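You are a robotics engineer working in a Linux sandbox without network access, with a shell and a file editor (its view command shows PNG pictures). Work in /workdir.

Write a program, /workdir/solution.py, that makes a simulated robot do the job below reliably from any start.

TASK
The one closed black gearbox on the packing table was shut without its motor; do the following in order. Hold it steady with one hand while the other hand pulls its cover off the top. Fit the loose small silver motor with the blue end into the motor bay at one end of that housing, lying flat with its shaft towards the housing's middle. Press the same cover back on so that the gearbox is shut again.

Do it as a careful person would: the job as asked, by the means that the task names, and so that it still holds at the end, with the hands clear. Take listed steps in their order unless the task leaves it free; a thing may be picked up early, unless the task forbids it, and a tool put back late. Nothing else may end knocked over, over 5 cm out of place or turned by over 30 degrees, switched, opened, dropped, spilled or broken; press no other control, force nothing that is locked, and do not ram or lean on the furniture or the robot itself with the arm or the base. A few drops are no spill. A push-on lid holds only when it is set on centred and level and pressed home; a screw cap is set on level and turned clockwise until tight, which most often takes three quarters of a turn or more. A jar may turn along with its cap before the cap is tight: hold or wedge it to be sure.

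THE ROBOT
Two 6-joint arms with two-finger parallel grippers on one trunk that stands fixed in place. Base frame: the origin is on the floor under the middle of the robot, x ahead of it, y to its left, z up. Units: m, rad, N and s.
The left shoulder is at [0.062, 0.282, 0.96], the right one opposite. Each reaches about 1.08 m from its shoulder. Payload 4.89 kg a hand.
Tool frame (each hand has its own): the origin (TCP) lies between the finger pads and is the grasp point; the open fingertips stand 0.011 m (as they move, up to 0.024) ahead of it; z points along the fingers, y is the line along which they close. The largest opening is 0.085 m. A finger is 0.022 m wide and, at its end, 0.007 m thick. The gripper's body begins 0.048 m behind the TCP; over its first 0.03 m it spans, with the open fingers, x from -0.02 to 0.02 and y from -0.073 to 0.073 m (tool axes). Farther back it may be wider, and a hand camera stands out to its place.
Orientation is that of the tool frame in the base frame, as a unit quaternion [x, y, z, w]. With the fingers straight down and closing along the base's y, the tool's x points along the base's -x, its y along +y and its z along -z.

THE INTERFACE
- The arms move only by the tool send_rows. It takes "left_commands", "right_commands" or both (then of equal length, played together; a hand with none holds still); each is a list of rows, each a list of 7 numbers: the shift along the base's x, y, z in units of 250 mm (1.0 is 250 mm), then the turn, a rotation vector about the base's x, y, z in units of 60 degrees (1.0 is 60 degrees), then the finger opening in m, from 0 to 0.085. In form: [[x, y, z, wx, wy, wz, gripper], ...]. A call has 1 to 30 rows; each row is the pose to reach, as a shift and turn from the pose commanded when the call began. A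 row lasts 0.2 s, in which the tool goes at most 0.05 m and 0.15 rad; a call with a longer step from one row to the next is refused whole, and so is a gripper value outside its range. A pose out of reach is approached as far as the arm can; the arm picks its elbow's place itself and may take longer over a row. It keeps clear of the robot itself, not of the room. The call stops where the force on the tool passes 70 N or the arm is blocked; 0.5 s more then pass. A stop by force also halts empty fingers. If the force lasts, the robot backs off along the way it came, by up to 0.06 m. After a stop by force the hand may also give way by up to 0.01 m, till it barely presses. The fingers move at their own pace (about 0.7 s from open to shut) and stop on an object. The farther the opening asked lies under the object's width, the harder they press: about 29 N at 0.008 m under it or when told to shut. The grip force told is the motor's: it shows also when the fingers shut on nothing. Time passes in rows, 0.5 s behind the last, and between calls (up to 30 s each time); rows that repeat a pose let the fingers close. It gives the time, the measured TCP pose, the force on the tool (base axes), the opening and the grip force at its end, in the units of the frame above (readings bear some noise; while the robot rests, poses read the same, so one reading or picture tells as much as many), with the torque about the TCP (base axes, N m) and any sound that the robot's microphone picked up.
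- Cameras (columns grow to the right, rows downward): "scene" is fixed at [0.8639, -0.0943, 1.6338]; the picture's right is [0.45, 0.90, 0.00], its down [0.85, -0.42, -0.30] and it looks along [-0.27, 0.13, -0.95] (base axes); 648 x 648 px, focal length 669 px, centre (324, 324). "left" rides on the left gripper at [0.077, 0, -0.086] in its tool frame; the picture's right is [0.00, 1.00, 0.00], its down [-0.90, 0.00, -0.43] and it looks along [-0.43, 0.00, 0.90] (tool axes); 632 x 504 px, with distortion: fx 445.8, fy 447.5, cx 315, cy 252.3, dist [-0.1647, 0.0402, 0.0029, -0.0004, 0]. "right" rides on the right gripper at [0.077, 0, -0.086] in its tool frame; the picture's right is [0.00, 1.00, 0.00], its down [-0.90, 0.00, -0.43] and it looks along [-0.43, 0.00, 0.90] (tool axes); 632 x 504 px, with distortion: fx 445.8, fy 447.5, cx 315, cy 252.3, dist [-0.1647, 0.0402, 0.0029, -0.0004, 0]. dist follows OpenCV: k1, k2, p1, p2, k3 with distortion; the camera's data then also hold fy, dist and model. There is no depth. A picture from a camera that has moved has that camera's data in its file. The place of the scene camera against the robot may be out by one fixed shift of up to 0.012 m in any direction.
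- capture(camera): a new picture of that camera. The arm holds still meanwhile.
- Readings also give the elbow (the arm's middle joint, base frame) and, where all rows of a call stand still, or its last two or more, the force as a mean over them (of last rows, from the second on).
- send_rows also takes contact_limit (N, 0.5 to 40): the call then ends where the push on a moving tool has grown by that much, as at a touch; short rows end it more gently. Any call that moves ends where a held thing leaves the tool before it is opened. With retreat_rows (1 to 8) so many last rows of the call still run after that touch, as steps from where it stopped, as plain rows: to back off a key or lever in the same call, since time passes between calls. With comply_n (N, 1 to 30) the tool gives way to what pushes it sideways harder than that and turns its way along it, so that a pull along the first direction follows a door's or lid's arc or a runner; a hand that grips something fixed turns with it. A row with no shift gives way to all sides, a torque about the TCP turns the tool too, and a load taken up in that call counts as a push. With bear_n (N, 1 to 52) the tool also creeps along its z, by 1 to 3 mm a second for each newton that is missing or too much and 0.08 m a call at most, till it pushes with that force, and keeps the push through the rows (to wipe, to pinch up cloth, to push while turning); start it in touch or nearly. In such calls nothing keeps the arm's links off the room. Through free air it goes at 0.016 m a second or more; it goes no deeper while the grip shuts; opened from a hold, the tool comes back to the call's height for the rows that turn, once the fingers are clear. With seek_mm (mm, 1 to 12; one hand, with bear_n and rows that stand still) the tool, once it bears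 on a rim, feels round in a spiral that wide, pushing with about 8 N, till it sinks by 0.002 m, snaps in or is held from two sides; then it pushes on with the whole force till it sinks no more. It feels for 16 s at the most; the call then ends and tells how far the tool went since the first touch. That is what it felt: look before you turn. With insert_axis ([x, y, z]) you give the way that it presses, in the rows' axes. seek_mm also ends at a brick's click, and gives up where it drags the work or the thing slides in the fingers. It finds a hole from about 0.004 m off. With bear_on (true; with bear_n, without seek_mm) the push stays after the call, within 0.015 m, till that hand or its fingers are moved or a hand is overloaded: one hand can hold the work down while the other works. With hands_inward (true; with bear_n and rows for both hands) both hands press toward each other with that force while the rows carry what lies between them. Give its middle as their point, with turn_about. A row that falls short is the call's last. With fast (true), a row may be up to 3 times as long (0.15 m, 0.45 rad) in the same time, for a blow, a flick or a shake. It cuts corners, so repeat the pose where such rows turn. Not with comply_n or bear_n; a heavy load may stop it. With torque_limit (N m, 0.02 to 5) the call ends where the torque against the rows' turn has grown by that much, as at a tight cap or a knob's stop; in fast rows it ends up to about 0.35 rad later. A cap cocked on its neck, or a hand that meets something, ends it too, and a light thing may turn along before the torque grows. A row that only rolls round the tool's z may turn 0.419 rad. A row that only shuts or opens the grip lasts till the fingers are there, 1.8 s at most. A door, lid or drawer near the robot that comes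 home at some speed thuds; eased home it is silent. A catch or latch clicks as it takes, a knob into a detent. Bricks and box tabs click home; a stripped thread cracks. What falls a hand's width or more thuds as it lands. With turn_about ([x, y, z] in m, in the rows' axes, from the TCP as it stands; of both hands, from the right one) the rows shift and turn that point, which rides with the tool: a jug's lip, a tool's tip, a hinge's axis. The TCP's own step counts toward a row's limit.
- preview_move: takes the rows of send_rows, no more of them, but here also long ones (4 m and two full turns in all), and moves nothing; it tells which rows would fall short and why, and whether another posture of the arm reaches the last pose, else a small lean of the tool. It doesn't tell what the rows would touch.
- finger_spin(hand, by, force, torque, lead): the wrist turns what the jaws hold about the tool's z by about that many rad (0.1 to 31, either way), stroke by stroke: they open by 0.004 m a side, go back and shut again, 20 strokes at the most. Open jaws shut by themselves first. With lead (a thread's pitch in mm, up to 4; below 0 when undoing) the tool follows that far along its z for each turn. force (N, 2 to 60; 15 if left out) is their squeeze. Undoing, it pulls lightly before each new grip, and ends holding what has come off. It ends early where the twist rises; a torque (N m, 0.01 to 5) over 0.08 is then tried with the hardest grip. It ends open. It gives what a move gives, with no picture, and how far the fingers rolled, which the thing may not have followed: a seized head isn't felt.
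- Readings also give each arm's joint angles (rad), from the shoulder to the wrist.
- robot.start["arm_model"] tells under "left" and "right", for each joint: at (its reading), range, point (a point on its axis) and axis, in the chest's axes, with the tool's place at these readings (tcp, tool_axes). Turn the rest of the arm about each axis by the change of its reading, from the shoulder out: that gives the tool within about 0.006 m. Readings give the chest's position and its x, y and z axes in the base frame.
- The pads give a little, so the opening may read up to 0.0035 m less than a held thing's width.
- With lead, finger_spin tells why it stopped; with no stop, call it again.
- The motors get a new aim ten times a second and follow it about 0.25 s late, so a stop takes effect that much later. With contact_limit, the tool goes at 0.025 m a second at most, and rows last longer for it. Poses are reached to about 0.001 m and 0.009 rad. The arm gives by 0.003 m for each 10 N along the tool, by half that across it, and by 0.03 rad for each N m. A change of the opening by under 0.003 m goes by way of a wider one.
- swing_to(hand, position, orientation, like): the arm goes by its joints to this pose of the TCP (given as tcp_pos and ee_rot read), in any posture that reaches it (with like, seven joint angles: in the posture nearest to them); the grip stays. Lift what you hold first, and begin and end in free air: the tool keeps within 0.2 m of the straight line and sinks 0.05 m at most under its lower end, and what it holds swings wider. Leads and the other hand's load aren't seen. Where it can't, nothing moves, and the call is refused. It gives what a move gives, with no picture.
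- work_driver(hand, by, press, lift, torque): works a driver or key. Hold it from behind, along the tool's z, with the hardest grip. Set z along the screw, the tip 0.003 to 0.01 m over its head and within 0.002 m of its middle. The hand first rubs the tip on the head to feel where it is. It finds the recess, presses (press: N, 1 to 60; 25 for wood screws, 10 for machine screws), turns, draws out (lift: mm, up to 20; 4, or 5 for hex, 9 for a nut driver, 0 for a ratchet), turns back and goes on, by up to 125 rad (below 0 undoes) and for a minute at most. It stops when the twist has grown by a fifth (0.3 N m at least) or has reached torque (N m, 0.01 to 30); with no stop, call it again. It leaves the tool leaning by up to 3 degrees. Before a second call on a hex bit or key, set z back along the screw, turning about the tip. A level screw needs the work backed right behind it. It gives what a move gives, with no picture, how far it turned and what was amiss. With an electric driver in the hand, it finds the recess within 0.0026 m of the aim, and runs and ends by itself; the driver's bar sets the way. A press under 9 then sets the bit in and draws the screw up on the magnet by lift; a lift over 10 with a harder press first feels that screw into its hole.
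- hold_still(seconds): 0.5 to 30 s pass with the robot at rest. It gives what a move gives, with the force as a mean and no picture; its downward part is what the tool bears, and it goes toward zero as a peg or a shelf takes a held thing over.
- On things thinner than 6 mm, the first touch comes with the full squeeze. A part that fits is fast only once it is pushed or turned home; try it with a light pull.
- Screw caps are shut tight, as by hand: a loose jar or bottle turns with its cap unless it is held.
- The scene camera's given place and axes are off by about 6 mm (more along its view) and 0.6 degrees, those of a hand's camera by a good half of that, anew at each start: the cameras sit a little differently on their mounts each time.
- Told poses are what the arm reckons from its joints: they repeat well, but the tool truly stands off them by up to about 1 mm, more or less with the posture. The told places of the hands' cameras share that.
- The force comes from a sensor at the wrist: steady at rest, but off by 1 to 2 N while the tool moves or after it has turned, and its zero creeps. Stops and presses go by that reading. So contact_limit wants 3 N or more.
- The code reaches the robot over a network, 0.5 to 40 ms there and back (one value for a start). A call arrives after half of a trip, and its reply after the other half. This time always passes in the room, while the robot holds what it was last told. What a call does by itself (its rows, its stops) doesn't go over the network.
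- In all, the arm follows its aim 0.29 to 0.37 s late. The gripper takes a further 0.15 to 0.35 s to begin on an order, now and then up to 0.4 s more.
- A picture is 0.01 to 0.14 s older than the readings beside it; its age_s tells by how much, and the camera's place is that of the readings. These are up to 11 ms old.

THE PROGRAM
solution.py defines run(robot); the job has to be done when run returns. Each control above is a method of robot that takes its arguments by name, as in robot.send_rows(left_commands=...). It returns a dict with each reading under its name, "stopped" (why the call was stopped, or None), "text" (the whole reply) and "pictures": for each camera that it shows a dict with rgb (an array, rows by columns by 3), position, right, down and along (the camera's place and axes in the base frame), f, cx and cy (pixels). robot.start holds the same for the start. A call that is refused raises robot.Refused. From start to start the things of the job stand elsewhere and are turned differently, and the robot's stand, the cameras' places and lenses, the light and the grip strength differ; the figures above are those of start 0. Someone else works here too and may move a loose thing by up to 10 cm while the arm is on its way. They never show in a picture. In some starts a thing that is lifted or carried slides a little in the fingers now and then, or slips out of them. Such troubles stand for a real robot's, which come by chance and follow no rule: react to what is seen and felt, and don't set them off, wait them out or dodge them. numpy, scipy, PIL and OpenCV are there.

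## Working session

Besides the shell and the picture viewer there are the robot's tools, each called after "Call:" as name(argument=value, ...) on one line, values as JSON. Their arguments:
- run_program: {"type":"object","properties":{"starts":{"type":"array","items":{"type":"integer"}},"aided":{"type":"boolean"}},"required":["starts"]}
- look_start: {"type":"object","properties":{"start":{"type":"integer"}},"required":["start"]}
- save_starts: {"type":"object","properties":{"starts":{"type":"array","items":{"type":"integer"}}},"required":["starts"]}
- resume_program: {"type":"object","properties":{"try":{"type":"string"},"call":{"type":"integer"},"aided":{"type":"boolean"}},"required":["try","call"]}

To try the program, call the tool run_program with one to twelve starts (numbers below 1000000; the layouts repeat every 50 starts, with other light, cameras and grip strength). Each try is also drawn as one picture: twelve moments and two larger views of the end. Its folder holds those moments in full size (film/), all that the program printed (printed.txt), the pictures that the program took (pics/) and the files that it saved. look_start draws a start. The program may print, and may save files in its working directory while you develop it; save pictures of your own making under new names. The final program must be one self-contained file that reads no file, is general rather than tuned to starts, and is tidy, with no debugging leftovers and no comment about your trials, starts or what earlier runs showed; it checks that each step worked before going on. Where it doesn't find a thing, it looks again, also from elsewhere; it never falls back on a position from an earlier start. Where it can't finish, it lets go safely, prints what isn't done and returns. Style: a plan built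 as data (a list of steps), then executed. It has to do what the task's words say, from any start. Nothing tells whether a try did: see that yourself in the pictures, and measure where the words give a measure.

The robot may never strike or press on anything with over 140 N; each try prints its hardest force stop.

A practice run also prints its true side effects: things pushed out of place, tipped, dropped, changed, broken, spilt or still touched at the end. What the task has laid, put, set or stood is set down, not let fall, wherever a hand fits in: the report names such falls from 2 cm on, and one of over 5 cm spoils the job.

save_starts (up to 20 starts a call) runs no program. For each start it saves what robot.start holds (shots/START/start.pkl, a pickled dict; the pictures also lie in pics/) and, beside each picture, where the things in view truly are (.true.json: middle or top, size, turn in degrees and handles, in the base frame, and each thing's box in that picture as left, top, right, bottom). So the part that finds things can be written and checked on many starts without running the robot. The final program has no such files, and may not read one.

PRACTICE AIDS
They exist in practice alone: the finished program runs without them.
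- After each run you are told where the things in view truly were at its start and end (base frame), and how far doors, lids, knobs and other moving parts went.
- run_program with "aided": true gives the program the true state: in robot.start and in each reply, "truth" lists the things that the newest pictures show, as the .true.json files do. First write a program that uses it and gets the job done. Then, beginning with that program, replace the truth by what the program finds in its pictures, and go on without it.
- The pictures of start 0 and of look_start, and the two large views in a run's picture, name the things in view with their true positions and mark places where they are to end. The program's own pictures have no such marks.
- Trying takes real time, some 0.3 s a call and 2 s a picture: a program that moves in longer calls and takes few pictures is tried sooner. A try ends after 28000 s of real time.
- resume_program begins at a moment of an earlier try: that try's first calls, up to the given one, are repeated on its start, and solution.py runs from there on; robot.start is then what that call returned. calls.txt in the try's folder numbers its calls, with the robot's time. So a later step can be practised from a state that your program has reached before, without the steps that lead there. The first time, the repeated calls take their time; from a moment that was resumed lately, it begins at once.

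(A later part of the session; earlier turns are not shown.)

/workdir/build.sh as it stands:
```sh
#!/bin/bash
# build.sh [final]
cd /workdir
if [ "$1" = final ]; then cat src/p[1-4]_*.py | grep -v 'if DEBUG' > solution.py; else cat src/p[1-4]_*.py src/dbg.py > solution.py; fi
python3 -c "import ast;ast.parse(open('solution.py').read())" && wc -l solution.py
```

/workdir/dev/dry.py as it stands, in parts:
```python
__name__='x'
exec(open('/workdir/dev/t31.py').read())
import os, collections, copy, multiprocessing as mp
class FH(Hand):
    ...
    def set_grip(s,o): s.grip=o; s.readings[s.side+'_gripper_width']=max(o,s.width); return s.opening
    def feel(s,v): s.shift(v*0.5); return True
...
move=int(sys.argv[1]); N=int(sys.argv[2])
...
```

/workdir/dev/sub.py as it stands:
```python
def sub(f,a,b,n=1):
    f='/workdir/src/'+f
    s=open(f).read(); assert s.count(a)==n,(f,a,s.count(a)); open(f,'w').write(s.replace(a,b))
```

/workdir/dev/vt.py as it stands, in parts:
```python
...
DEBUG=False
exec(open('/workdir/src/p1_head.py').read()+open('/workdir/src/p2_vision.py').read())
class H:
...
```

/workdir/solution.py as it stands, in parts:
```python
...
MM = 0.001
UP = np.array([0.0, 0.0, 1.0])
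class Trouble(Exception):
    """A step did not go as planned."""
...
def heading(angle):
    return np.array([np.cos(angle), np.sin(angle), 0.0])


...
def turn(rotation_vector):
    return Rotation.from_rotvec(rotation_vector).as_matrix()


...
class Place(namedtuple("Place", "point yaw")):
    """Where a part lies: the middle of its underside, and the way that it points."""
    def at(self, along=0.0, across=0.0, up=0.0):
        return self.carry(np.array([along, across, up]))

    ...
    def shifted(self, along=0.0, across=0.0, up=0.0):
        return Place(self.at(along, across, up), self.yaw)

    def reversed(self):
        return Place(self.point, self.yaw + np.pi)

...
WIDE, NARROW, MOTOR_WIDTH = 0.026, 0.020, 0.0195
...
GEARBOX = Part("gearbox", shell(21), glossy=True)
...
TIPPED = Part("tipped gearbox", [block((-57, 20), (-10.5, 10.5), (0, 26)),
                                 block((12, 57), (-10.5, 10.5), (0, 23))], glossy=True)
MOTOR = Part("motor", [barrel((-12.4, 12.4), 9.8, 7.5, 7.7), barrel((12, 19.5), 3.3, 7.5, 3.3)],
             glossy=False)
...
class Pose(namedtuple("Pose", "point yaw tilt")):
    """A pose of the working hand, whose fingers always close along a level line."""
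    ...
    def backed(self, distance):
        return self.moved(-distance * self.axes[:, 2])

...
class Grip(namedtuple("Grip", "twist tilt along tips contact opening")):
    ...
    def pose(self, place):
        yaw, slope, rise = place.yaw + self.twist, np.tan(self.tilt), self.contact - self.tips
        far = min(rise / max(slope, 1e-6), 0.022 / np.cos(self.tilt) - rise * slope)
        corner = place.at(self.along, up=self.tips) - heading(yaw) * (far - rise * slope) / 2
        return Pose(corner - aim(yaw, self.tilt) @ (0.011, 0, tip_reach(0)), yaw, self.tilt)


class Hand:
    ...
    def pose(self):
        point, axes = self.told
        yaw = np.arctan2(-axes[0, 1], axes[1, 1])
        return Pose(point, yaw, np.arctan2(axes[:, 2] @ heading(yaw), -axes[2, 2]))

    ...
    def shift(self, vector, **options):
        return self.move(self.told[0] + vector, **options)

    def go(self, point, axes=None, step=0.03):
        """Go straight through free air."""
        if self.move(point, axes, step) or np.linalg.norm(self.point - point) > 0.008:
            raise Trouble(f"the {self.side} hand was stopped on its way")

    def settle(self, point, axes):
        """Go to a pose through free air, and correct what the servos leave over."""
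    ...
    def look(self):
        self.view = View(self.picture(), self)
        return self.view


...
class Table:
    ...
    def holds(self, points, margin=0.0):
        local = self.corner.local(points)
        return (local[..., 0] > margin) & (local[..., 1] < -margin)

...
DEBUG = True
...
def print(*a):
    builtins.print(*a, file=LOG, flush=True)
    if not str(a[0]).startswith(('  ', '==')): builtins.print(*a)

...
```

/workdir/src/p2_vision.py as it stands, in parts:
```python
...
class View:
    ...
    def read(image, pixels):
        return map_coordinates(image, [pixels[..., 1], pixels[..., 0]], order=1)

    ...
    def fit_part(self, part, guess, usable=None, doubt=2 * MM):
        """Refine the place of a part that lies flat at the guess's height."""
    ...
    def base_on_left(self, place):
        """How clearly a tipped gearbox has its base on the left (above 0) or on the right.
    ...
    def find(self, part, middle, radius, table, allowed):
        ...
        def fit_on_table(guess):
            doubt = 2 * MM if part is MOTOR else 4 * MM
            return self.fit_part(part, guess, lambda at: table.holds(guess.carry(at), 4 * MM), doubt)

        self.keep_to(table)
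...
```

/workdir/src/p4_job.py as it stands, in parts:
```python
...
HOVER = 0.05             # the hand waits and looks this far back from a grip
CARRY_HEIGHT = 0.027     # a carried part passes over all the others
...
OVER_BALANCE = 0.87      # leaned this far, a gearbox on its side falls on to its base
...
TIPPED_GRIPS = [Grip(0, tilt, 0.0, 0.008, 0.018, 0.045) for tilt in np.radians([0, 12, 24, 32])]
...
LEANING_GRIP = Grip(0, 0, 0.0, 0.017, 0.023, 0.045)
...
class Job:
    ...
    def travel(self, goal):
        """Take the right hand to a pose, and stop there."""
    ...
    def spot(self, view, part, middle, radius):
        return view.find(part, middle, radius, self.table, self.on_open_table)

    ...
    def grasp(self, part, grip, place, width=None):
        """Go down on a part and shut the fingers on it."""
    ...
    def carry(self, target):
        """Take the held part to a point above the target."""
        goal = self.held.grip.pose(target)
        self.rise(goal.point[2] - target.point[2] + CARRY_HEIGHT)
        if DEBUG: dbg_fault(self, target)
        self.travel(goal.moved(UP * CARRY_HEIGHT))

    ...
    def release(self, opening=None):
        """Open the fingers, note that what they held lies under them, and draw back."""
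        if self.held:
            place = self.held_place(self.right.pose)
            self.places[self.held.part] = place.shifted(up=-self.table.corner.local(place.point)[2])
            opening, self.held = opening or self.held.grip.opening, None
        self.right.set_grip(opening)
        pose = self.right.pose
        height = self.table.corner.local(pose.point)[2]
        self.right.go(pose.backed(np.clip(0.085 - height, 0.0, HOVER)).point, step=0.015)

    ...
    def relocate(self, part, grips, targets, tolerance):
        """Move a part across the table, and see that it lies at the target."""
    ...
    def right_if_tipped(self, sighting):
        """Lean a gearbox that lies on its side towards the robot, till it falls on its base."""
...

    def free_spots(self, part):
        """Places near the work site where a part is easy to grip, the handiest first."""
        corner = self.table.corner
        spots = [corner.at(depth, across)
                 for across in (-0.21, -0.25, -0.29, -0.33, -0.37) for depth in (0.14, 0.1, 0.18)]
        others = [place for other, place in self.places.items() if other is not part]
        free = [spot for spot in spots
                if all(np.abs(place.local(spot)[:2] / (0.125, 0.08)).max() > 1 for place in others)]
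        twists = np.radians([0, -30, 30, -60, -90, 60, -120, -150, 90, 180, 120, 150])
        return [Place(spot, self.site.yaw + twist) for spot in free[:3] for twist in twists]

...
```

Call:
run_program(starts=[5702,5813,5927,6031], aided=true)

```text
start 5702: the program ran to its end; ended at 672 s after 375 calls; force stops 0; side effects: none; picture: runs/038_start5702/film.png
truly, at the start (base frame, m): closed gearbox middle [0.788, -0.132, 0.765], turned 45.0 degrees; toy motor middle [0.645, -0.013, 0.768], turned 82.0 degrees; motor bay top [0.76, -0.159, 0.762], turned 45.0 degrees; second left spares cabinet drawer middle [0.932, 0.147, 0.935], slid to 0.0 (shut 0.0, open 0.125); gearbox cover middle [0.788, -0.132, 0.776], turned 45.0 degrees; third left spares cabinet drawer middle [0.932, 0.147, 0.862], slid to 0.0 (shut 0.0, open 0.125); bottom left spares cabinet drawer middle [0.932, 0.147, 0.789], slid to 0.0 (shut 0.0, open 0.125)
truly, at the end (base frame, m): closed gearbox middle [0.788, -0.13, 0.765], turned 45.0 degrees; toy motor middle [0.761, -0.157, 0.77], turned 45.0 degrees; motor bay top [0.761, -0.158, 0.762], turned 45.0 degrees; gearbox cover middle [0.788, -0.13, 0.776], turned 45.0 degrees; second second spares cabinet drawer middle [1.0, 0.079, 0.935], slid to 0.0 (shut 0.0, open 0.125); third second spares cabinet drawer middle [1.0, 0.079, 0.862], slid to 0.0 (shut 0.0, open 0.125); toothed rack middle [1.04, -0.02, 0.775], turned -29.0 degrees; second left spares cabinet drawer middle [0.932, 0.147, 0.935], slid to 0.0 (shut 0.0, open 0.125); third left spares cabinet drawer middle [0.932, 0.147, 0.862], slid to 0.0 (shut 0.0, open 0.125); third third spares cabinet drawer middle [1.069, 0.01, 0.862],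 slid to 0.0 (shut 0.0, open 0.125); bottom second spares cabinet drawer middle [1.0, 0.079, 0.789], slid to 0.0 (shut 0.0, open 0.125); bottom left spares cabinet drawer middle [0.932, 0.147, 0.789], slid to 0.0 (shut 0.0, open 0.125); bottom third spares cabinet drawer middle [1.069, 0.01, 0.789], slid to 0.0 (shut 0.0, open 0.125); toothed rack middle [1.068, 0.004, 0.775], turned -52.0 degrees; bottom right spares cabinet drawer middle [1.137, -0.058, 0.789], slid to 0.0 (shut 0.0, open 0.125)
truly, parts that move: second left spares cabinet drawer slides from 0 (shut) to 125 (open) mm: 0 at the start, 0 to 0 on the way, 0 at the end; third left spares cabinet drawer slides from 0 (shut) to 125 (open) mm: 0 at the start, 0 to 0 on the way, 0 at the end; bottom left spares cabinet drawer slides from 0 (shut) to 125 (open) mm: 0 at the start, 0 to 0 on the way, 0 at the end; second second spares cabinet drawer slides from 0 (shut) to 125 (open) mm: 0 at the start, 0 to 0 on the way, 0 at the end; third second spares cabinet drawer slides from 0 (shut) to 125 (open) mm: 0 at the start, 0 to 0 on the way, 0 at the end; bottom second spares cabinet drawer slides from 0 (shut) to 125 (open) mm: 0 at the start, 0 to 0 on the way, 0 at the end; third third spares cabinet drawer slides from 0 (shut) to 125 (open) mm: 0 at the start, 0 to 0 on the way, 0 at the end; bottom third spares cabinet drawer slides from 0 (shut) to 125 (open) mm: 0 at the start, 0 to 0 on the way, 0 at the end
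Could not bring the gearbox to the holding hand: the gearbox slipped out of the fingers.
Could not bring the gearbox to the holding hand: the gearbox lay on its side.
Could not bring the gearbox to the holding hand: the gearbox slipped out of the fingers.
Could not bring the gearbox to the holding hand: the gearbox lay on its side.
Could not put the gearbox back: the gearbox slipped out of the fingers.
Could not put the gearbox back: the gearbox lay on its side.
The motor is fitted and the gearbox is shut.

start 5813: the program ran to its end; ended at 616 s after 347 calls; force stops 0; side effects: none; picture: runs/038_start5813/film.png
truly, at the start (base frame, m): closed gearbox middle [0.94, -0.162, 0.765], turned 45.0 degrees; toy motor middle [0.869, 0.007, 0.768], turned -24.0 degrees; motor bay top [0.912, -0.189, 0.762], turned 45.0 degrees; top left spares cabinet drawer middle [0.931, 0.218, 1.008], slid to 0.0 (shut 0.0, open 0.125); second left spares cabinet drawer middle [0.931, 0.218, 0.935], slid to 0.0 (shut 0.0, open 0.125); third left spares cabinet drawer middle [0.931, 0.218, 0.862], slid to 0.0 (shut 0.0, open 0.125); top second spares cabinet drawer middle [1.0, 0.15, 1.008], slid to 0.0 (shut 0.0, open 0.125); second second spares cabinet drawer middle [1.0, 0.15, 0.935], slid to 0.0 (shut 0.0, open 0.125)
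truly, at the end (base frame, m): closed gearbox middle [0.938, -0.161, 0.765], turned 45.0 degrees; toy motor middle [0.912, -0.189, 0.77], turned 45.0 degrees; motor bay top [0.911, -0.188, 0.762], turned 45.0 degrees; gearbox cover middle [0.938, -0.161, 0.776], turned 45.0 degrees; second right spares cabinet drawer middle [1.137, 0.013, 0.935], slid to 0.0 (shut 0.0, open 0.125); third right spares cabinet drawer middle [1.137, 0.013, 0.862], slid to 0.0 (shut 0.0, open 0.125); toothed rack middle [1.04, 0.052, 0.775], turned -29.0 degrees; second third spares cabinet drawer middle [1.069, 0.081, 0.935], slid to 0.0 (shut 0.0, open 0.125); third third spares cabinet drawer middle [1.069, 0.081, 0.862], slid to 0.0 (shut 0.0, open 0.125); top third spares cabinet drawer middle [1.069, 0.081, 1.008], slid to 0.0 (shut 0.0, open 0.125); bottom right spares cabinet drawer middle [1.137, 0.013, 0.789], slid to 0.0 (shut 0.0, open 0.125); bottom third spares cabinet drawer middle [1.069, 0.081, 0.789], slid to 0.0 (shut 0.0, open 0.125); toothed rack middle [1.068, 0.075, 0.775], turned -52.0 degrees; second second spares cabinet drawer middle [1.0, 0.15, 0.935], slid to 0.0 (shut 0.0, open 0.125); third second spares cabinet drawer middle [1.0, 0.15, 0.862], slid to 0.0 (shut 0.0, open 0.125); top second spares cabinet drawer middle [1.0, 0.15, 1.008], slid to 0.0 (shut 0.0, open 0.125)
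truly, parts that move: top left spares cabinet drawer slides from 0 (shut) to 125 (open) mm: 0 at the start, 0 to 0 on the way, 0 at the end; second left spares cabinet drawer slides from 0 (shut) to 125 (open) mm: 0 at the start, 0 to 0 on the way, 0 at the end; third left spares cabinet drawer slides from 0 (shut) to 125 (open) mm: 0 at the start, 0 to 0 on the way, 0 at the end; top second spares cabinet drawer slides from 0 (shut) to 125 (open) mm: 0 at the start, 0 to 0 on the way, 0 at the end; second second spares cabinet drawer slides from 0 (shut) to 125 (open) mm: 0 at the start, 0 to 0 on the way, 0 at the end; bottom left spares cabinet drawer slides from 0 (shut) to 125 (open) mm: 0 at the start, 0 to 0 on the way, 0 at the end; third second spares cabinet drawer slides from 0 (shut) to 125 (open) mm: 0 at the start, 0 to 0 on the way, 0 at the end; bottom second spares cabinet drawer slides from 0 (shut) to 125 (open) mm: 0 at the start, 0 to 0 on the way, 0 at the end
Could not bring the gearbox to the holding hand: the gearbox slipped out of the fingers.
Could not bring the gearbox to the holding hand: the gearbox lay on its side.
Could not bring the gearbox to the holding hand: the gearbox slipped out of the fingers.
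Could not bring the gearbox to the holding hand: the gearbox lay on its side.
Could not bring the gearbox to the holding hand: the gearbox slipped out of the fingers.
Could not put the gearbox back: the gearbox slipped out of the fingers.
The motor is fitted and the gearbox is shut.

start 5927: the program ran to its end; ended at 592 s after 342 calls; force stops 0; side effects: none; picture: runs/038_start5927/film.png
truly, at the start (base frame, m): closed gearbox middle [0.768, -0.081, 0.765], turned 45.0 degrees; toy motor middle [0.806, 0.019, 0.768], turned 86.0 degrees; motor bay top [0.74, -0.108, 0.762], turned 45.0 degrees; top left spares cabinet drawer middle [0.861, 0.147, 1.008], slid to 0.0 (shut 0.0, open 0.125); second left spares cabinet drawer middle [0.861, 0.147, 0.935], slid to 0.0 (shut 0.0, open 0.125); third left spares cabinet drawer middle [0.861, 0.147, 0.862], slid to 0.0 (shut 0.0, open 0.125); gearbox cover middle [0.768, -0.081, 0.776], turned 45.0 degrees; bottom left spares cabinet drawer middle [0.861, 0.147, 0.789], slid to 0.0 (shut 0.0, open 0.125); top second spares cabinet drawer middle [0.929, 0.079, 1.008], slid to 0.0 (shut 0.0, open 0.125); second second spares cabinet drawer middle [0.929, 0.079, 0.935], slid to 0.0 (shut 0.0, open 0.125)
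truly, at the end (base frame, m): closed gearbox middle [0.768, -0.081, 0.765], turned 45.0 degrees; toy motor middle [0.742, -0.108, 0.77], turned 45.0 degrees; motor bay top [0.741, -0.108, 0.762], turned 45.0 degrees; gearbox cover middle [0.768, -0.081, 0.776], turned 46.0 degrees; second second spares cabinet drawer middle [0.929, 0.079, 0.935], slid to 0.0 (shut 0.0, open 0.125); third second spares cabinet drawer middle [0.929, 0.079, 0.862], slid to 0.0 (shut 0.0, open 0.125); top second spares cabinet drawer middle [0.929, 0.079, 1.008], slid to 0.0 (shut 0.0, open 0.125); second left spares cabinet drawer middle [0.861, 0.147, 0.935], slid to 0.0 (shut 0.0, open 0.125); second third spares cabinet drawer middle [0.998, 0.01, 0.935], slid to 0.0 (shut 0.0, open 0.125); third left spares cabinet drawer middle [0.861, 0.147, 0.862], slid to 0.0 (shut 0.0, open 0.125); third third spares cabinet drawer middle [0.998, 0.01, 0.862], slid to 0.0 (shut 0.0, open 0.125); bottom second spares cabinet drawer middle [0.929, 0.079, 0.789], slid to 0.0 (shut 0.0, open 0.125); top left spares cabinet drawer middle [0.861, 0.147, 1.008], slid to 0.0 (shut 0.0, open 0.125); top third spares cabinet drawer middle [0.998, 0.01, 1.008], slid to 0.0 (shut 0.0, open 0.125); bottom left spares cabinet drawer middle [0.861, 0.147, 0.789], slid to 0.0 (shut 0.0, open 0.125); bottom third spares cabinet drawer middle [0.998, 0.01, 0.789], slid to 0.0 (shut 0.0, open 0.125)
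truly, parts that move: top left spares cabinet drawer slides from 0 (shut) to 125 (open) mm: 0 at the start, 0 to 0 on the way, 0 at the end; second left spares cabinet drawer slides from 0 (shut) to 125 (open) mm: 0 at the start, 0 to 0 on the way, 0 at the end; third left spares cabinet drawer slides from 0 (shut) to 125 (open) mm: 0 at the start, 0 to 0 on the way, 0 at the end; bottom left spares cabinet drawer slides from 0 (shut) to 125 (open) mm: 0 at the start, 0 to 0 on the way, 0 at the end; top second spares cabinet drawer slides from 0 (shut) to 125 (open) mm: 0 at the start, 0 to 0 on the way, 0 at the end; second second spares cabinet drawer slides from 0 (shut) to 125 (open) mm: 0 at the start, 0 to 0 on the way, 0 at the end; third second spares cabinet drawer slides from 0 (shut) to 125 (open) mm: 0 at the start, 0 to 0 on the way, 0 at the end; bottom second spares cabinet drawer slides from 0 (shut) to 125 (open) mm: 0 at the start, 0 to 0 on the way, 0 at the end
Could not bring the gearbox to the holding hand: the gearbox slipped out of the fingers.
Could not bring the gearbox to the holding hand: the gearbox slipped out of the fingers.
Could not bring the gearbox to the holding hand: the gearbox lay on its side.
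Could not put the gearbox back: the gearbox slipped out of the fingers.
Could not put the gearbox back: the gearbox lay on its side.
The motor is fitted and the gearbox is shut.

start 6031: the program ran to its end; ended at 690 s after 377 calls; force stops 0; side effects: none; picture: runs/038_start6031/film.png
truly, at the start (base frame, m): closed gearbox middle [0.855, -0.148, 0.765], turned 45.0 degrees; toy motor middle [0.747, -0.094, 0.768], turned 170.0 degrees; motor bay top [0.827, -0.175, 0.762], turned 45.0 degrees; third left spares cabinet drawer middle [0.861, 0.218, 0.862], slid to 0.0 (shut 0.0, open 0.125); bottom left spares cabinet drawer middle [0.861, 0.218, 0.789], slid to 0.0 (shut 0.0, open 0.125); gearbox cover middle [0.855, -0.148, 0.776], turned 45.0 degrees; bottom second spares cabinet drawer middle [0.929, 0.149, 0.789], slid to 0.0 (shut 0.0, open 0.125)
truly, at the end (base frame, m): closed gearbox middle [0.856, -0.145, 0.765], turned 45.0 degrees; toy motor middle [0.829, -0.172, 0.77], turned 45.0 degrees; motor bay top [0.828, -0.172, 0.762], turned 45.0 degrees; gearbox cover middle [0.856, -0.145, 0.776], turned 45.0 degrees; second third spares cabinet drawer middle [0.998, 0.081, 0.935], slid to 0.0 (shut 0.0, open 0.125); toothed rack middle [0.97, 0.051, 0.775], turned -29.0 degrees; third right spares cabinet drawer middle [1.067, 0.012, 0.862], slid to 0.0 (shut 0.0, open 0.125); third third spares cabinet drawer middle [0.998, 0.081, 0.862], slid to 0.0 (shut 0.0, open 0.125); bottom right spares cabinet drawer middle [1.067, 0.012, 0.789], slid to 0.0 (shut 0.0, open 0.125); bottom third spares cabinet drawer middle [0.998, 0.081, 0.789], slid to 0.0 (shut 0.0, open 0.125); toothed rack middle [0.997, 0.074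, 0.775], turned -52.0 degrees; second second spares cabinet drawer middle [0.929, 0.149, 0.935], slid to 0.0 (shut 0.0, open 0.125); third second spares cabinet drawer middle [0.929, 0.149, 0.862], slid to 0.0 (shut 0.0, open 0.125); bottom second spares cabinet drawer middle [0.929, 0.149, 0.789], slid to 0.0 (shut 0.0, open 0.125); second left spares cabinet drawer middle [0.861, 0.218, 0.935], slid to 0.0 (shut 0.0, open 0.125); third left spares cabinet drawer middle [0.861, 0.218, 0.862], slid to 0.0 (shut 0.0, open 0.125)
truly, parts that move: third left spares cabinet drawer slides from 0 (shut) to 125 (open) mm: 0 at the start, 0 to 0 on the way, 0 at the end; bottom left spares cabinet drawer slides from 0 (shut) to 125 (open) mm: 0 at the start, 0 to 0 on the way, 0 at the end; bottom second spares cabinet drawer slides from 0 (shut) to 125 (open) mm: 0 at the start, 0 to 0 on the way, 0 at the end; top left spares cabinet drawer slides from 0 (shut) to 125 (open) mm: 0 at the start, 0 to 0 on the way, 0 at the end; second left spares cabinet drawer slides from 0 (shut) to 125 (open) mm: 0 at the start, 0 to 0 on the way, 0 at the end; second second spares cabinet drawer slides from 0 (shut) to 125 (open) mm: 0 at the start, 0 to 0 on the way, 0 at the end; third second spares cabinet drawer slides from 0 (shut) to 125 (open) mm: 0 at the start, 0 to 0 on the way, 0 at the end; second third spares cabinet drawer slides from 0 (shut) to 125 (open) mm: 0 at the start, 0 to 0 on the way, 0 at the end
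Could not bring the gearbox to the holding hand: the gearbox slipped out of the fingers.
Could not bring the gearbox to the holding hand: the gearbox lay on its side.
Could not bring the gearbox to the holding hand: the gearbox slipped out of the fingers.
Could not bring the gearbox to the holding hand: the gearbox lay on its side.
Could not bring the gearbox to the holding hand: the gearbox slipped out of the fingers.
Could not put the gearbox back: the gearbox slipped out of the fingers.
Could not put the gearbox back: the gearbox lay on its side.
The motor is fitted and the gearbox is shut.
```

```bash
cd /workdir && grep -h "TRUTH\|notch\|tug" runs/038_start*/log.txt | cut -c1-75 | head -70
```

```text
   TRUTH tipped [('arbox', [0.661, 0.076, 0.773], 99.0, 90, [0.76, 0.786]),
   notch [0.33, 1.0, 0.14, 0.14]
   notch [0.08, 0.07, 0.29, 0.31]
   TRUTH tipped [('arbox', [0.687, 0.097, 0.773], 35.0, 90, [0.76, 0.786]),
   notch [0.39, 0.38, 0.12, 0.1]
   notch [0.07, 0.07, 0.33, 0.65]
   tug 0.7000000000000002 [ 0.  -1.3 -3.7] 0.003
   tug 3.9000000000000004 [ 0.8 -1.3 -6.3] 0.0045000000000000005
   TRUTH tipped [('arbox', [0.628, 0.135, 0.773], 114.0, 90, [0.76, 0.786])
   notch [0.34, 1.0, 0.15, 0.13]
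   notch [0.06, 0.07, 0.29, 0.31]
   TRUTH tipped [('arbox', [0.75, 0.038, 0.773], 87.0, 90, [0.76, 0.786]), 
   notch [0.34, 1.0, 0.08, 0.1]
   notch [0.0, 0.02, 0.29, 0.5]
   TRUTH tipped [('arbox', [0.65, 0.184, 0.773], 48.0, 90, [0.76, 0.786]), 
   notch [0.27, 0.26, 0.15, 0.16]
   notch [0.03, 0.11, 0.51, 0.7]
   tug 3.1999999999999997 [ 2.9  0.7 -2. ] 0.003
   TRUTH tipped [('arbox', [0.916, -0.129, 0.765], 51.0, 0, [0.76, 0.771]),
   TRUTH tipped [('arbox', [0.648, 0.129, 0.765], 101.0, 0, [0.76, 0.771]),
   TRUTH tipped [('arbox', [0.607, 0.161, 0.773], 112.0, 90, [0.76, 0.786])
   notch [0.44, 1.0, 0.11, 0.16]
   notch [0.03, 0.02, 0.31, 0.32]
   tug 3.1999999999999997 [-0.3 -0.2 -5.4] 0.003
   TRUTH tipped [('arbox', [0.698, 0.023, 0.773], 70.0, 90, [0.76, 0.786]),
   notch [0.44, 1.0, 0.16, 0.17]
   notch [0.08, 0.05, 0.28, 0.3]
   TRUTH tipped [('arbox', [0.663, 0.088, 0.773], 93.0, 90, [0.76, 0.786]),
   notch [0.38, 1.0, 0.11, 0.1]
   notch [0.3, 0.3, 0.02, 0.04]
   TRUTH tipped [('arbox', [0.609, 0.122, 0.773], -17.0, 90, [0.76, 0.786])
   notch [0.34, 0.32, 0.14, 0.12]
   notch [0.33, 0.34, 0.01, 0.35]
   tug 5.5 [ 0.8 -1.9 -5.6] 0.003
   TRUTH tipped [('arbox', [0.595, 0.177, 0.773], 114.0, 90, [0.76, 0.786])
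   notch [0.38, 1.0, 0.08, 0.09]
   notch [0.3, 0.29, 0.05, 0.05]
```

```bash
cd /workdir && ./build.sh final && python3 dev/lint.py && diff bak/solution_032.py solution.py; awk 'length>100' solution.py | head
```

```text
1439 solution.py
unused ['__init__', '_', 'run']
undefined set()
words []
71a72,74
>     def reversed(self):
>         return Place(self.point, self.yaw + np.pi)
> 
108c111
<         self.height = self.corners[:, 2].max()
---
>         self.width, self.height = np.ptp(self.corners[:, 1]), self.corners[:, 2].max()
119a123,124
> TIPPED = Part("tipped gearbox", [block((-57, 20), (-10.5, 10.5), (0, 26)),
>                                  block((12, 57), (-10.5, 10.5), (0, 23))], glossy=True)
333a339,352
>     def base_on_left(self, place):
>         """How clearly a tipped gearbox has its base on the left (above 0) or on the right.
> 
>         One wall of the housing is notched at its end. Seen along the gearbox, the table
>         shows through the far end's upper wall or through the near end's lower wall.
>         """
>         def table_shows(end, side, height):
>             notch = block(end * np.arange(45, 61), side * np.arange(2, 7), (height,))
>             wood = self.read(self.wood * self.seen, self.project(place.carry(notch)))
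>             return np.clip(4 * wood - 0.6, 0, 1).mean()
> 
>         return sum(side * table_shows(end, side, height)
>                    for end, height in ((1, 23), (-1, 4)) for side in (1, -1))
> 
345c364,367
<         """The part's place, or None if nothing in the picture fits it well."""
---
>         """The part's place, or None if nothing in the picture fits it well.
> 
>         The ends of a tipped gearbox look alike; it is said to point away from the camera.
>         """
357c379
<                     fits = fit_on_table(guess), fit_on_table(Place(guess.point, guess.yaw + np.pi))
---
>                     fits = fit_on_table(guess), fit_on_table(guess.reversed())
359c381,383
<                     good = match > 0.8 and share > 0.65
---
>                     good = match > (0.73 if part is TIPPED else 0.8) and share > 0.65
>                 if part is TIPPED and place.local(self.position)[0] > 0:
>                     place = place.reversed()
462c486
<     def line_to(self, goal):
---
>     def line_to(self, goal, step):
467c491
<             count = int(max(np.linalg.norm(shift) / 0.03, np.hypot(swing, lean) / 0.12)) + 1
---
>             count = int(max(np.linalg.norm(shift) / step, np.hypot(swing, lean) / 0.12)) + 1
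682c706
< ATTEMPTS = 8
---
> ATTEMPTS = 12
690a715
> OVER_BALANCE = 0.87      # leaned this far, a gearbox on its side falls on to its base
694a720
> TIPPED_GRIPS = [Grip(0, tilt, 0.0, 0.008, 0.018, 0.045) for tilt in np.radians([0, 12, 24, 32])]
706a733
> LEANING_GRIP = Grip(0, 0, 0.0, 0.017, 0.023, 0.045)
776c803
<         """Poses from start to goal that keep clear of things, or None."""
---
>         """Poses from start to goal that keep clear of things, or None. A load goes slowly."""
780c807,808
<             legs = [a.line_to(b) for a, b in zip([start] + vias, vias + [goal])]
---
>             legs = [a.line_to(b, 0.015 if loaded else 0.03)
>                     for a, b in zip([start] + vias, vias + [goal])]
838,839c866,867
<         """Look all over the table. A motor that shows only its blue end is first upset."""
<         blue = None
---
>         """Look all over the table. A part that does not lie flat is first seen to."""
>         blue = tipped = None
845a874,876
>             if part is GEARBOX and tipped is None:
>                 tipped = self.spot(view, TIPPED, middle, 0.35)
>         self.right_if_tipped(tipped)
856a888,889
>         if part is GEARBOX:
>             last = self.places.pop(TIPPED, last)
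860a894,895
>             if part is GEARBOX and place is None:
>                 self.right_if_tipped(self.spot(view, TIPPED, last.point, 0.13))
1034c1069
<         self.grasp(part, grip, self.places[part], None if part is MOTOR else WIDE)
---
>         self.grasp(part, grip, self.places[part], None if part is MOTOR else part.width)
1042c1077
<                 part is not MOTOR and abs(wrap(place.yaw - target.yaw)) > 10 * tolerance):
---
>                 part in (GEARBOX, COVER) and abs(wrap(place.yaw - target.yaw)) > 10 * tolerance):
1044a1080,1107
>     def right_if_tipped(self, sighting):
>         """Lean a gearbox that lies on its side towards the robot, till it falls on its base."""
>         if sighting is None:
>             return
>         hand = self.right
>         self.places[TIPPED] = sighting
>         spots = [spot for spot in self.free_spots(TIPPED) if spot.yaw == self.site.yaw]
>         self.relocate(TIPPED, TIPPED_GRIPS, spots, 0.04)
>         ways, signs = [self.places[TIPPED], self.places[TIPPED].reversed()], []
>         for way in ways:
>             self.travel(Pose(way.at(-0.058, 0, 0.1), way.yaw, 0))
>             signs.append(hand.look().base_on_left(way))
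>         if np.ptp(signs) < 0.12:
>             raise Trouble("it is not seen on which side the tipped gearbox has its base")
>         self.grasp(TIPPED, LEANING_GRIP, ways[np.argmax(signs)], TIPPED.width)
>         target = Place(ways[0].point, self.site.yaw)
>         self.carry(target)
>         point, axes = hand.told
>         edge, lean = target.at(0, TIPPED.width / 2), turn(-OVER_BALANCE * heading(target.yaw))
>         hand.move(edge + UP * 0.008 + lean @ (point - UP * CARRY_HEIGHT - edge), lean @ axes)
>         hand.feel(-UP * 0.012)
>         self.held = None
>         hand.set_grip(TIPPED.width + 0.006)
>         hand.shift(-HOVER * hand.axes[:, 2], step=0.005)
>         hand.go(point + UP * 0.02, axes)
>         self.places[GEARBOX] = target.shifted(0, WIDE)
>         raise Trouble("the gearbox lay on its side")
> 
1308,1314c1371,1378
<         hand.move(home + UP * 0.0035, step=0.003, rest=2)
<         job.check_hold()
<         if job.left.force[2] - resting > 2.2:
<             hand.move(home)
<             job.release()
<             job.places.pop(COVER)
<             return
---
>         for lift in np.array([3.0, 4.5, 6.0, 7.5]) * MM:
>             hand.move(home + UP * lift, step=0.003, rest=2)
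>             job.check_hold()
>             if job.left.force[2] - resting > 2.5:
>                 hand.move(home)
>                 job.release()
>                 job.places.pop(COVER)
>                 return
            return self.fit_part(part, guess, lambda at: table.holds(guess.carry(at), 4 * MM), doubt)
```

```bash
cd /workdir && cat > /tmp/patch.py <<'EOF'
import sys,re; sys.path.insert(0,'/workdir/dev')
from sub import sub
def between(f,a,b,new):
    f='/workdir/src/'+f; s=open(f).read(); i=s.index(a); j=s.index(b,i); open(f,'w').write(s[:i]+new+s[j:])
J='p4_job.py'
between(J,'    def right_if_tipped','    def free_spots','''    def find_base(self, place):
        """Look along a tipped gearbox from both ends. Returns its place, base on the left."""
        ways, signs = [place, place.reversed()], []
        for way in ways:
            self.travel(Pose(way.at(-0.058, 0, 0.1), way.yaw, 0))
            signs.append(self.right.look().base_on_left(way))
        if np.ptp(signs) < 0.12:
            raise Trouble("it is not seen on which side the tipped gearbox has its base")
        return ways[np.argmax(signs)]

    def lean_over(self, place):
        """Lean the tipped gearbox, held above this place, to its left and let it settle."""
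        hand = self.right
        point, axes = hand.told
        edge, lean = place.at(0, TIPPED.width / 2), turn(-OVER_BALANCE * heading(place.yaw))
        hand.move(edge + UP * 0.008 + lean @ (point - UP * CARRY_HEIGHT - edge), lean @ axes)
        hand.feel(-UP * 0.012)
        if DEBUG: print('   leaned', hand.point, hand.opening, hand.force)
        self.held = None
        self.places[GEARBOX] = place.shifted(across=WIDE)
        hand.set_grip(TIPPED.width + 0.006)
        hand.shift(-HOVER * hand.axes[:, 2], step=0.005)
        hand.go(point + UP * 0.02, axes)

    def set_upright(self, sighting):
        """If the gearbox was sighted on its side, roll it on to its base; the step starts anew."""
        if sighting is None:
            return
        self.places[TIPPED] = sighting
        spots = [spot for spot in self.free_spots(TIPPED) if spot.yaw == self.site.yaw]
        self.relocate(TIPPED, TIPPED_GRIPS, spots, 0.04)
        place = self.find_base(self.places[TIPPED])
        base_in_front = Place(place.point, self.site.yaw)
        self.grasp(TIPPED, LEANING_GRIP, place, TIPPED.width)
        self.carry(base_in_front)
        self.lean_over(base_in_front)
        raise Trouble("the gearbox lay on its side")

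''')
sub(J,'self.right_if_tipped(','self.set_upright(',2)
sub(J,'''        self.right.go(pose.backed(np.clip(0.085 - height, 0.0, HOVER)).point, step=0.015)''','''        self.right.go(pose.backed(np.clip(0.085 - height, 0.0, HOVER)).point, pose.axes, step=0.015)''')
sub('p2_vision.py','''            doubt = 2 * MM if part is MOTOR else 4 * MM
            return self.fit_part(part, guess, lambda at: table.holds(guess.carry(at), 4 * MM), doubt)
''','''            return self.fit_part(part, guess, lambda at: table.holds(guess.carry(at), 4 * MM),
                                 doubt=2 * MM if part is MOTOR else 4 * MM)
''')
EOF
python3 /tmp/patch.py && ./build.sh final && python3 dev/lint.py && awk 'length>100' solution.py; cp solution.py bak/solution_039.py; rm -rf bak/src_039; cp -r src bak/src_039; timeout 400 python3 dev/dry.py 0 3 | tail -4
```

```text
1448 solution.py
unused ['__init__', 'run', '_']
undefined set()
words []
72 trials 72 ok
72 (True, ()) 
```

Call:
run_program(starts=[7000,7101,7204,7307,7409,7512,7614,7716,7819,7920,8022,8123])

```text
start 7000: the program ran to its end; ended at 275 s after 167 calls; force stops 0; side effects: none; picture: runs/039_start7000/film.png
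truly, at the start (base frame, m): closed gearbox middle [0.745, 0.033, 0.765], turned 45.0 degrees; toy motor middle [0.909, 0.096, 0.768], turned 128.0 degrees; motor bay top [0.718, 0.005, 0.762], turned 45.0 degrees; top left spares cabinet drawer middle [0.896, 0.253, 1.008], slid to 0.0 (shut 0.0, open 0.125); second left spares cabinet drawer middle [0.896, 0.253, 0.935], slid to 0.0 (shut 0.0, open 0.125); third left spares cabinet drawer middle [0.896, 0.253, 0.862], slid to 0.0 (shut 0.0, open 0.125); bottom left spares cabinet drawer middle [0.896, 0.253, 0.789], slid to 0.0 (shut 0.0, open 0.125); top second spares cabinet drawer middle [0.965, 0.185, 1.008], slid to 0.0 (shut 0.0, open 0.125); second second spares cabinet drawer middle [0.965, 0.185, 0.935], slid to 0.0 (shut 0.0, open 0.125); gearbox cover middle [0.745, 0.033, 0.776], turned 45.0 degrees; third second spares cabinet drawer middle [0.965, 0.185, 0.862], slid to 0.0 (shut 0.0, open 0.125); bottom second spares cabinet drawer middle [0.965, 0.185, 0.789], slid to 0.0 (shut 0.0, open 0.125)
truly, at the end (base frame, m): closed gearbox middle [0.75, 0.035, 0.765], turned 45.0 degrees; toy motor middle [0.724, 0.008, 0.77], turned 45.0 degrees; motor bay top [0.723, 0.008, 0.762], turned 45.0 degrees; gearbox cover middle [0.75, 0.035, 0.776], turned 45.0 degrees; second second spares cabinet drawer middle [0.965, 0.185, 0.935], slid to 0.0 (shut 0.0, open 0.125); second left spares cabinet drawer middle [0.896, 0.253, 0.935], slid to 0.0 (shut 0.0, open 0.125); third second spares cabinet drawer middle [0.965, 0.185, 0.862], slid to 0.0 (shut 0.0, open 0.125); third left spares cabinet drawer middle [0.896, 0.253, 0.862], slid to 0.0 (shut 0.0, open 0.125); top second spares cabinet drawer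 middle [0.965, 0.185, 1.008], slid to 0.0 (shut 0.0, open 0.125); top left spares cabinet drawer middle [0.896, 0.253, 1.008], slid to 0.0 (shut 0.0, open 0.125); bottom second spares cabinet drawer middle [0.965, 0.185, 0.789], slid to -0.0 (shut 0.0, open 0.125); bottom left spares cabinet drawer middle [0.896, 0.253, 0.789], slid to 0.0 (shut 0.0, open 0.125); second third spares cabinet drawer middle [1.033, 0.116, 0.935], slid to 0.0 (shut 0.0, open 0.125); third third spares cabinet drawer middle [1.033, 0.116, 0.862], slid to 0.0 (shut 0.0, open 0.125); top third spares cabinet drawer middle [1.033, 0.116, 1.008], slid to 0.0 (shut 0.0, open 0.125); bottom third spares cabinet drawer middle [1.033, 0.116, 0.789], slid to 0.0 (shut 0.0, open 0.125)
truly, parts that move: top left spares cabinet drawer slides from 0 (shut) to 125 (open) mm: 0 at the start, 0 to 0 on the way, 0 at the end; second left spares cabinet drawer slides from 0 (shut) to 125 (open) mm: 0 at the start, 0 to 0 on the way, 0 at the end; third left spares cabinet drawer slides from 0 (shut) to 125 (open) mm: 0 at the start, 0 to 0 on the way, 0 at the end; bottom left spares cabinet drawer slides from 0 (shut) to 125 (open) mm: 0 at the start, 0 to 0 on the way, 0 at the end; top second spares cabinet drawer slides from 0 (shut) to 125 (open) mm: 0 at the start, 0 to 0 on the way, 0 at the end; second second spares cabinet drawer slides from 0 (shut) to 125 (open) mm: 0 at the start, 0 to 0 on the way, 0 at the end; third second spares cabinet drawer slides from 0 (shut) to 125 (open) mm: 0 at the start, 0 to 0 on the way, 0 at the end; bottom second spares cabinet drawer slides from 0 (shut) to 125 (open) mm: 0 at the start, 0 to 0 on the way, -0 at the end
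The motor is fitted and the gearbox is shut.

start 7101: the program ran to its end; ended at 239 s after 150 calls; force stops 0; side effects: none; picture: runs/039_start7101/film.png
truly, at the start (base frame, m): closed gearbox middle [0.75, -0.042, 0.765], turned 45.0 degrees; toy motor middle [0.634, -0.01, 0.768], turned 105.0 degrees; motor bay top [0.722, -0.07, 0.762], turned 45.0 degrees; gearbox cover middle [0.75, -0.042, 0.776], turned 45.0 degrees; top left spares cabinet drawer middle [0.896, 0.183, 1.008], slid to 0.0 (shut 0.0, open 0.125); second left spares cabinet drawer middle [0.896, 0.183, 0.935], slid to 0.0 (shut 0.0, open 0.125); third left spares cabinet drawer middle [0.896, 0.183, 0.862], slid to 0.0 (shut 0.0, open 0.125); bottom left spares cabinet drawer middle [0.896, 0.183, 0.789], slid to 0.0 (shut 0.0, open 0.125)
truly, at the end (base frame, m): closed gearbox middle [0.752, -0.042, 0.765], turned 45.0 degrees; toy motor middle [0.725, -0.07, 0.77], turned 45.0 degrees; motor bay top [0.724, -0.07, 0.762], turned 45.0 degrees; gearbox cover middle [0.752, -0.042, 0.776], turned 45.0 degrees; second second spares cabinet drawer middle [0.965, 0.114, 0.935], slid to 0.0 (shut 0.0, open 0.125); second left spares cabinet drawer middle [0.896, 0.183, 0.935], slid to 0.0 (shut 0.0, open 0.125); third second spares cabinet drawer middle [0.965, 0.114, 0.862], slid to 0.0 (shut 0.0, open 0.125); third left spares cabinet drawer middle [0.896, 0.183, 0.862], slid to 0.0 (shut 0.0, open 0.125); top left spares cabinet drawer middle [0.896, 0.183, 1.008], slid to 0.0 (shut 0.0, open 0.125); bottom second spares cabinet drawer middle [0.965, 0.114, 0.789], slid to 0.0 (shut 0.0, open 0.125); second third spares cabinet drawer middle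 [1.033, 0.046, 0.935], slid to 0.0 (shut 0.0, open 0.125); bottom left spares cabinet drawer middle [0.896, 0.183, 0.789], slid to 0.0 (shut 0.0, open 0.125); third third spares cabinet drawer middle [1.033, 0.046, 0.862], slid to 0.0 (shut 0.0, open 0.125); bottom third spares cabinet drawer middle [1.033, 0.046, 0.789], slid to 0.0 (shut 0.0, open 0.125); bottom right spares cabinet drawer middle [1.102, -0.023, 0.789], slid to 0.0 (shut 0.0, open 0.125)
truly, parts that move: top left spares cabinet drawer slides from 0 (shut) to 125 (open) mm: 0 at the start, 0 to 0 on the way, 0 at the end; second left spares cabinet drawer slides from 0 (shut) to 125 (open) mm: 0 at the start, 0 to 0 on the way, 0 at the end; third left spares cabinet drawer slides from 0 (shut) to 125 (open) mm: 0 at the start, 0 to 0 on the way, 0 at the end; bottom left spares cabinet drawer slides from 0 (shut) to 125 (open) mm: 0 at the start, 0 to 0 on the way, 0 at the end; second second spares cabinet drawer slides from 0 (shut) to 125 (open) mm: 0 at the start, 0 to 0 on the way, 0 at the end; third second spares cabinet drawer slides from 0 (shut) to 125 (open) mm: 0 at the start, 0 to 0 on the way, 0 at the end; bottom second spares cabinet drawer slides from 0 (shut) to 125 (open) mm: 0 at the start, 0 to 0 on the way, 0 at the end; second third spares cabinet drawer slides from 0 (shut) to 125 (open) mm: 0 at the start, 0 to 0 on the way, 0 at the end
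The motor is fitted and the gearbox is shut.

start 7204: the program ran to its end; ended at 308 s after 187 calls; force stops 0; side effects: none; picture: runs/039_start7204/film.png
truly, at the start (base frame, m): closed gearbox middle [0.887, -0.18, 0.765], turned 45.0 degrees; toy motor middle [0.832, -0.099, 0.768], turned -26.0 degrees; motor bay top [0.86, -0.207, 0.762], turned 45.0 degrees; top left spares cabinet drawer middle [0.896, 0.183, 1.008], slid to 0.0 (shut 0.0, open 0.125); second left spares cabinet drawer middle [0.896, 0.183, 0.935], slid to 0.0 (shut 0.0, open 0.125); gearbox cover middle [0.887, -0.18, 0.776], turned 45.0 degrees; third left spares cabinet drawer middle [0.896, 0.183, 0.862], slid to 0.0 (shut 0.0, open 0.125); top second spares cabinet drawer middle [0.965, 0.115, 1.008], slid to 0.0 (shut 0.0, open 0.125); bottom left spares cabinet drawer middle [0.896, 0.183, 0.789], slid to 0.0 (shut 0.0, open 0.125); second second spares cabinet drawer middle [0.965, 0.115, 0.935], slid to 0.0 (shut 0.0, open 0.125)
truly, at the end (base frame, m): closed gearbox middle [0.888, -0.182, 0.765], turned 45.0 degrees; toy motor middle [0.861, -0.209, 0.77], turned 45.0 degrees; motor bay top [0.86, -0.21, 0.762], turned 45.0 degrees; gearbox cover middle [0.888, -0.182, 0.776], turned 45.0 degrees; second right spares cabinet drawer middle [1.102, -0.023, 0.935], slid to 0.0 (shut 0.0, open 0.125); second third spares cabinet drawer middle [1.033, 0.046, 0.935], slid to 0.0 (shut 0.0, open 0.125); third right spares cabinet drawer middle [1.102, -0.023, 0.862], slid to 0.0 (shut 0.0, open 0.125); toothed rack middle [1.005, 0.016, 0.775], turned -29.0 degrees; third third spares cabinet drawer middle [1.033, 0.046, 0.862], slid to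 0.0 (shut 0.0, open 0.125); top right spares cabinet drawer middle [1.102, -0.023, 1.008], slid to 0.0 (shut 0.0, open 0.125); top third spares cabinet drawer middle [1.033, 0.046, 1.008], slid to 0.0 (shut 0.0, open 0.125); bottom right spares cabinet drawer middle [1.102, -0.023, 0.789], slid to 0.0 (shut 0.0, open 0.125); bottom third spares cabinet drawer middle [1.033, 0.046, 0.789], slid to 0.0 (shut 0.0, open 0.125); toothed rack middle [1.033, 0.039, 0.775], turned -52.0 degrees; second second spares cabinet drawer middle [0.965, 0.115, 0.935], slid to 0.0 (shut 0.0, open 0.125); third second spares cabinet drawer middle [0.965, 0.115, 0.862], slid to 0.0 (shut 0.0, open 0.125)
truly, parts that move: top left spares cabinet drawer slides from 0 (shut) to 125 (open) mm: 0 at the start, 0 to 0 on the way, 0 at the end; second left spares cabinet drawer slides from 0 (shut) to 125 (open) mm: 0 at the start, 0 to 0 on the way, 0 at the end; third left spares cabinet drawer slides from 0 (shut) to 125 (open) mm: 0 at the start, 0 to 0 on the way, 0 at the end; top second spares cabinet drawer slides from 0 (shut) to 125 (open) mm: 0 at the start, 0 to 0 on the way, 0 at the end; bottom left spares cabinet drawer slides from 0 (shut) to 125 (open) mm: 0 at the start, 0 to 0 on the way, 0 at the end; second second spares cabinet drawer slides from 0 (shut) to 125 (open) mm: 0 at the start, 0 to 0 on the way, 0 at the end; third second spares cabinet drawer slides from 0 (shut) to 125 (open) mm: 0 at the start, 0 to 0 on the way, 0 at the end; bottom second spares cabinet drawer slides from 0 (shut) to 125 (open) mm: 0 at the start, 0 to 0 on the way, 0 at the end
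Could not bring the gearbox to the holding hand: the gearbox slipped out of the fingers.
Could not bring the gearbox to the holding hand: the gearbox slipped out of the fingers.
Could not pull the cover off: the cover slipped out of the fingers.
The motor is fitted and the gearbox is shut.

start 7307: the program ran to its end; ended at 299 s after 178 calls; force stops 0; side effects: none; picture: runs/039_start7307/film.png
truly, at the start (base frame, m): closed gearbox middle [0.791, -0.013, 0.765], turned 45.0 degrees; toy motor middle [0.707, 0.225, 0.768], turned 175.0 degrees; motor bay top [0.763, -0.04, 0.762], turned 45.0 degrees; gearbox cover middle [0.791, -0.013, 0.776], turned 45.0 degrees; top left spares cabinet drawer middle [0.932, 0.218, 1.008], slid to 0.0 (shut 0.0, open 0.125); second left spares cabinet drawer middle [0.932, 0.218, 0.935], slid to 0.0 (shut 0.0, open 0.125); third left spares cabinet drawer middle [0.932, 0.218, 0.862], slid to 0.0 (shut 0.0, open 0.125); bottom left spares cabinet drawer middle [0.932, 0.218, 0.789], slid to 0.0 (shut 0.0, open 0.125); second second spares cabinet drawer middle [1.0, 0.149, 0.935], slid to 0.0 (shut 0.0, open 0.125); third second spares cabinet drawer middle [1.0, 0.149, 0.862], slid to 0.0 (shut 0.0, open 0.125)
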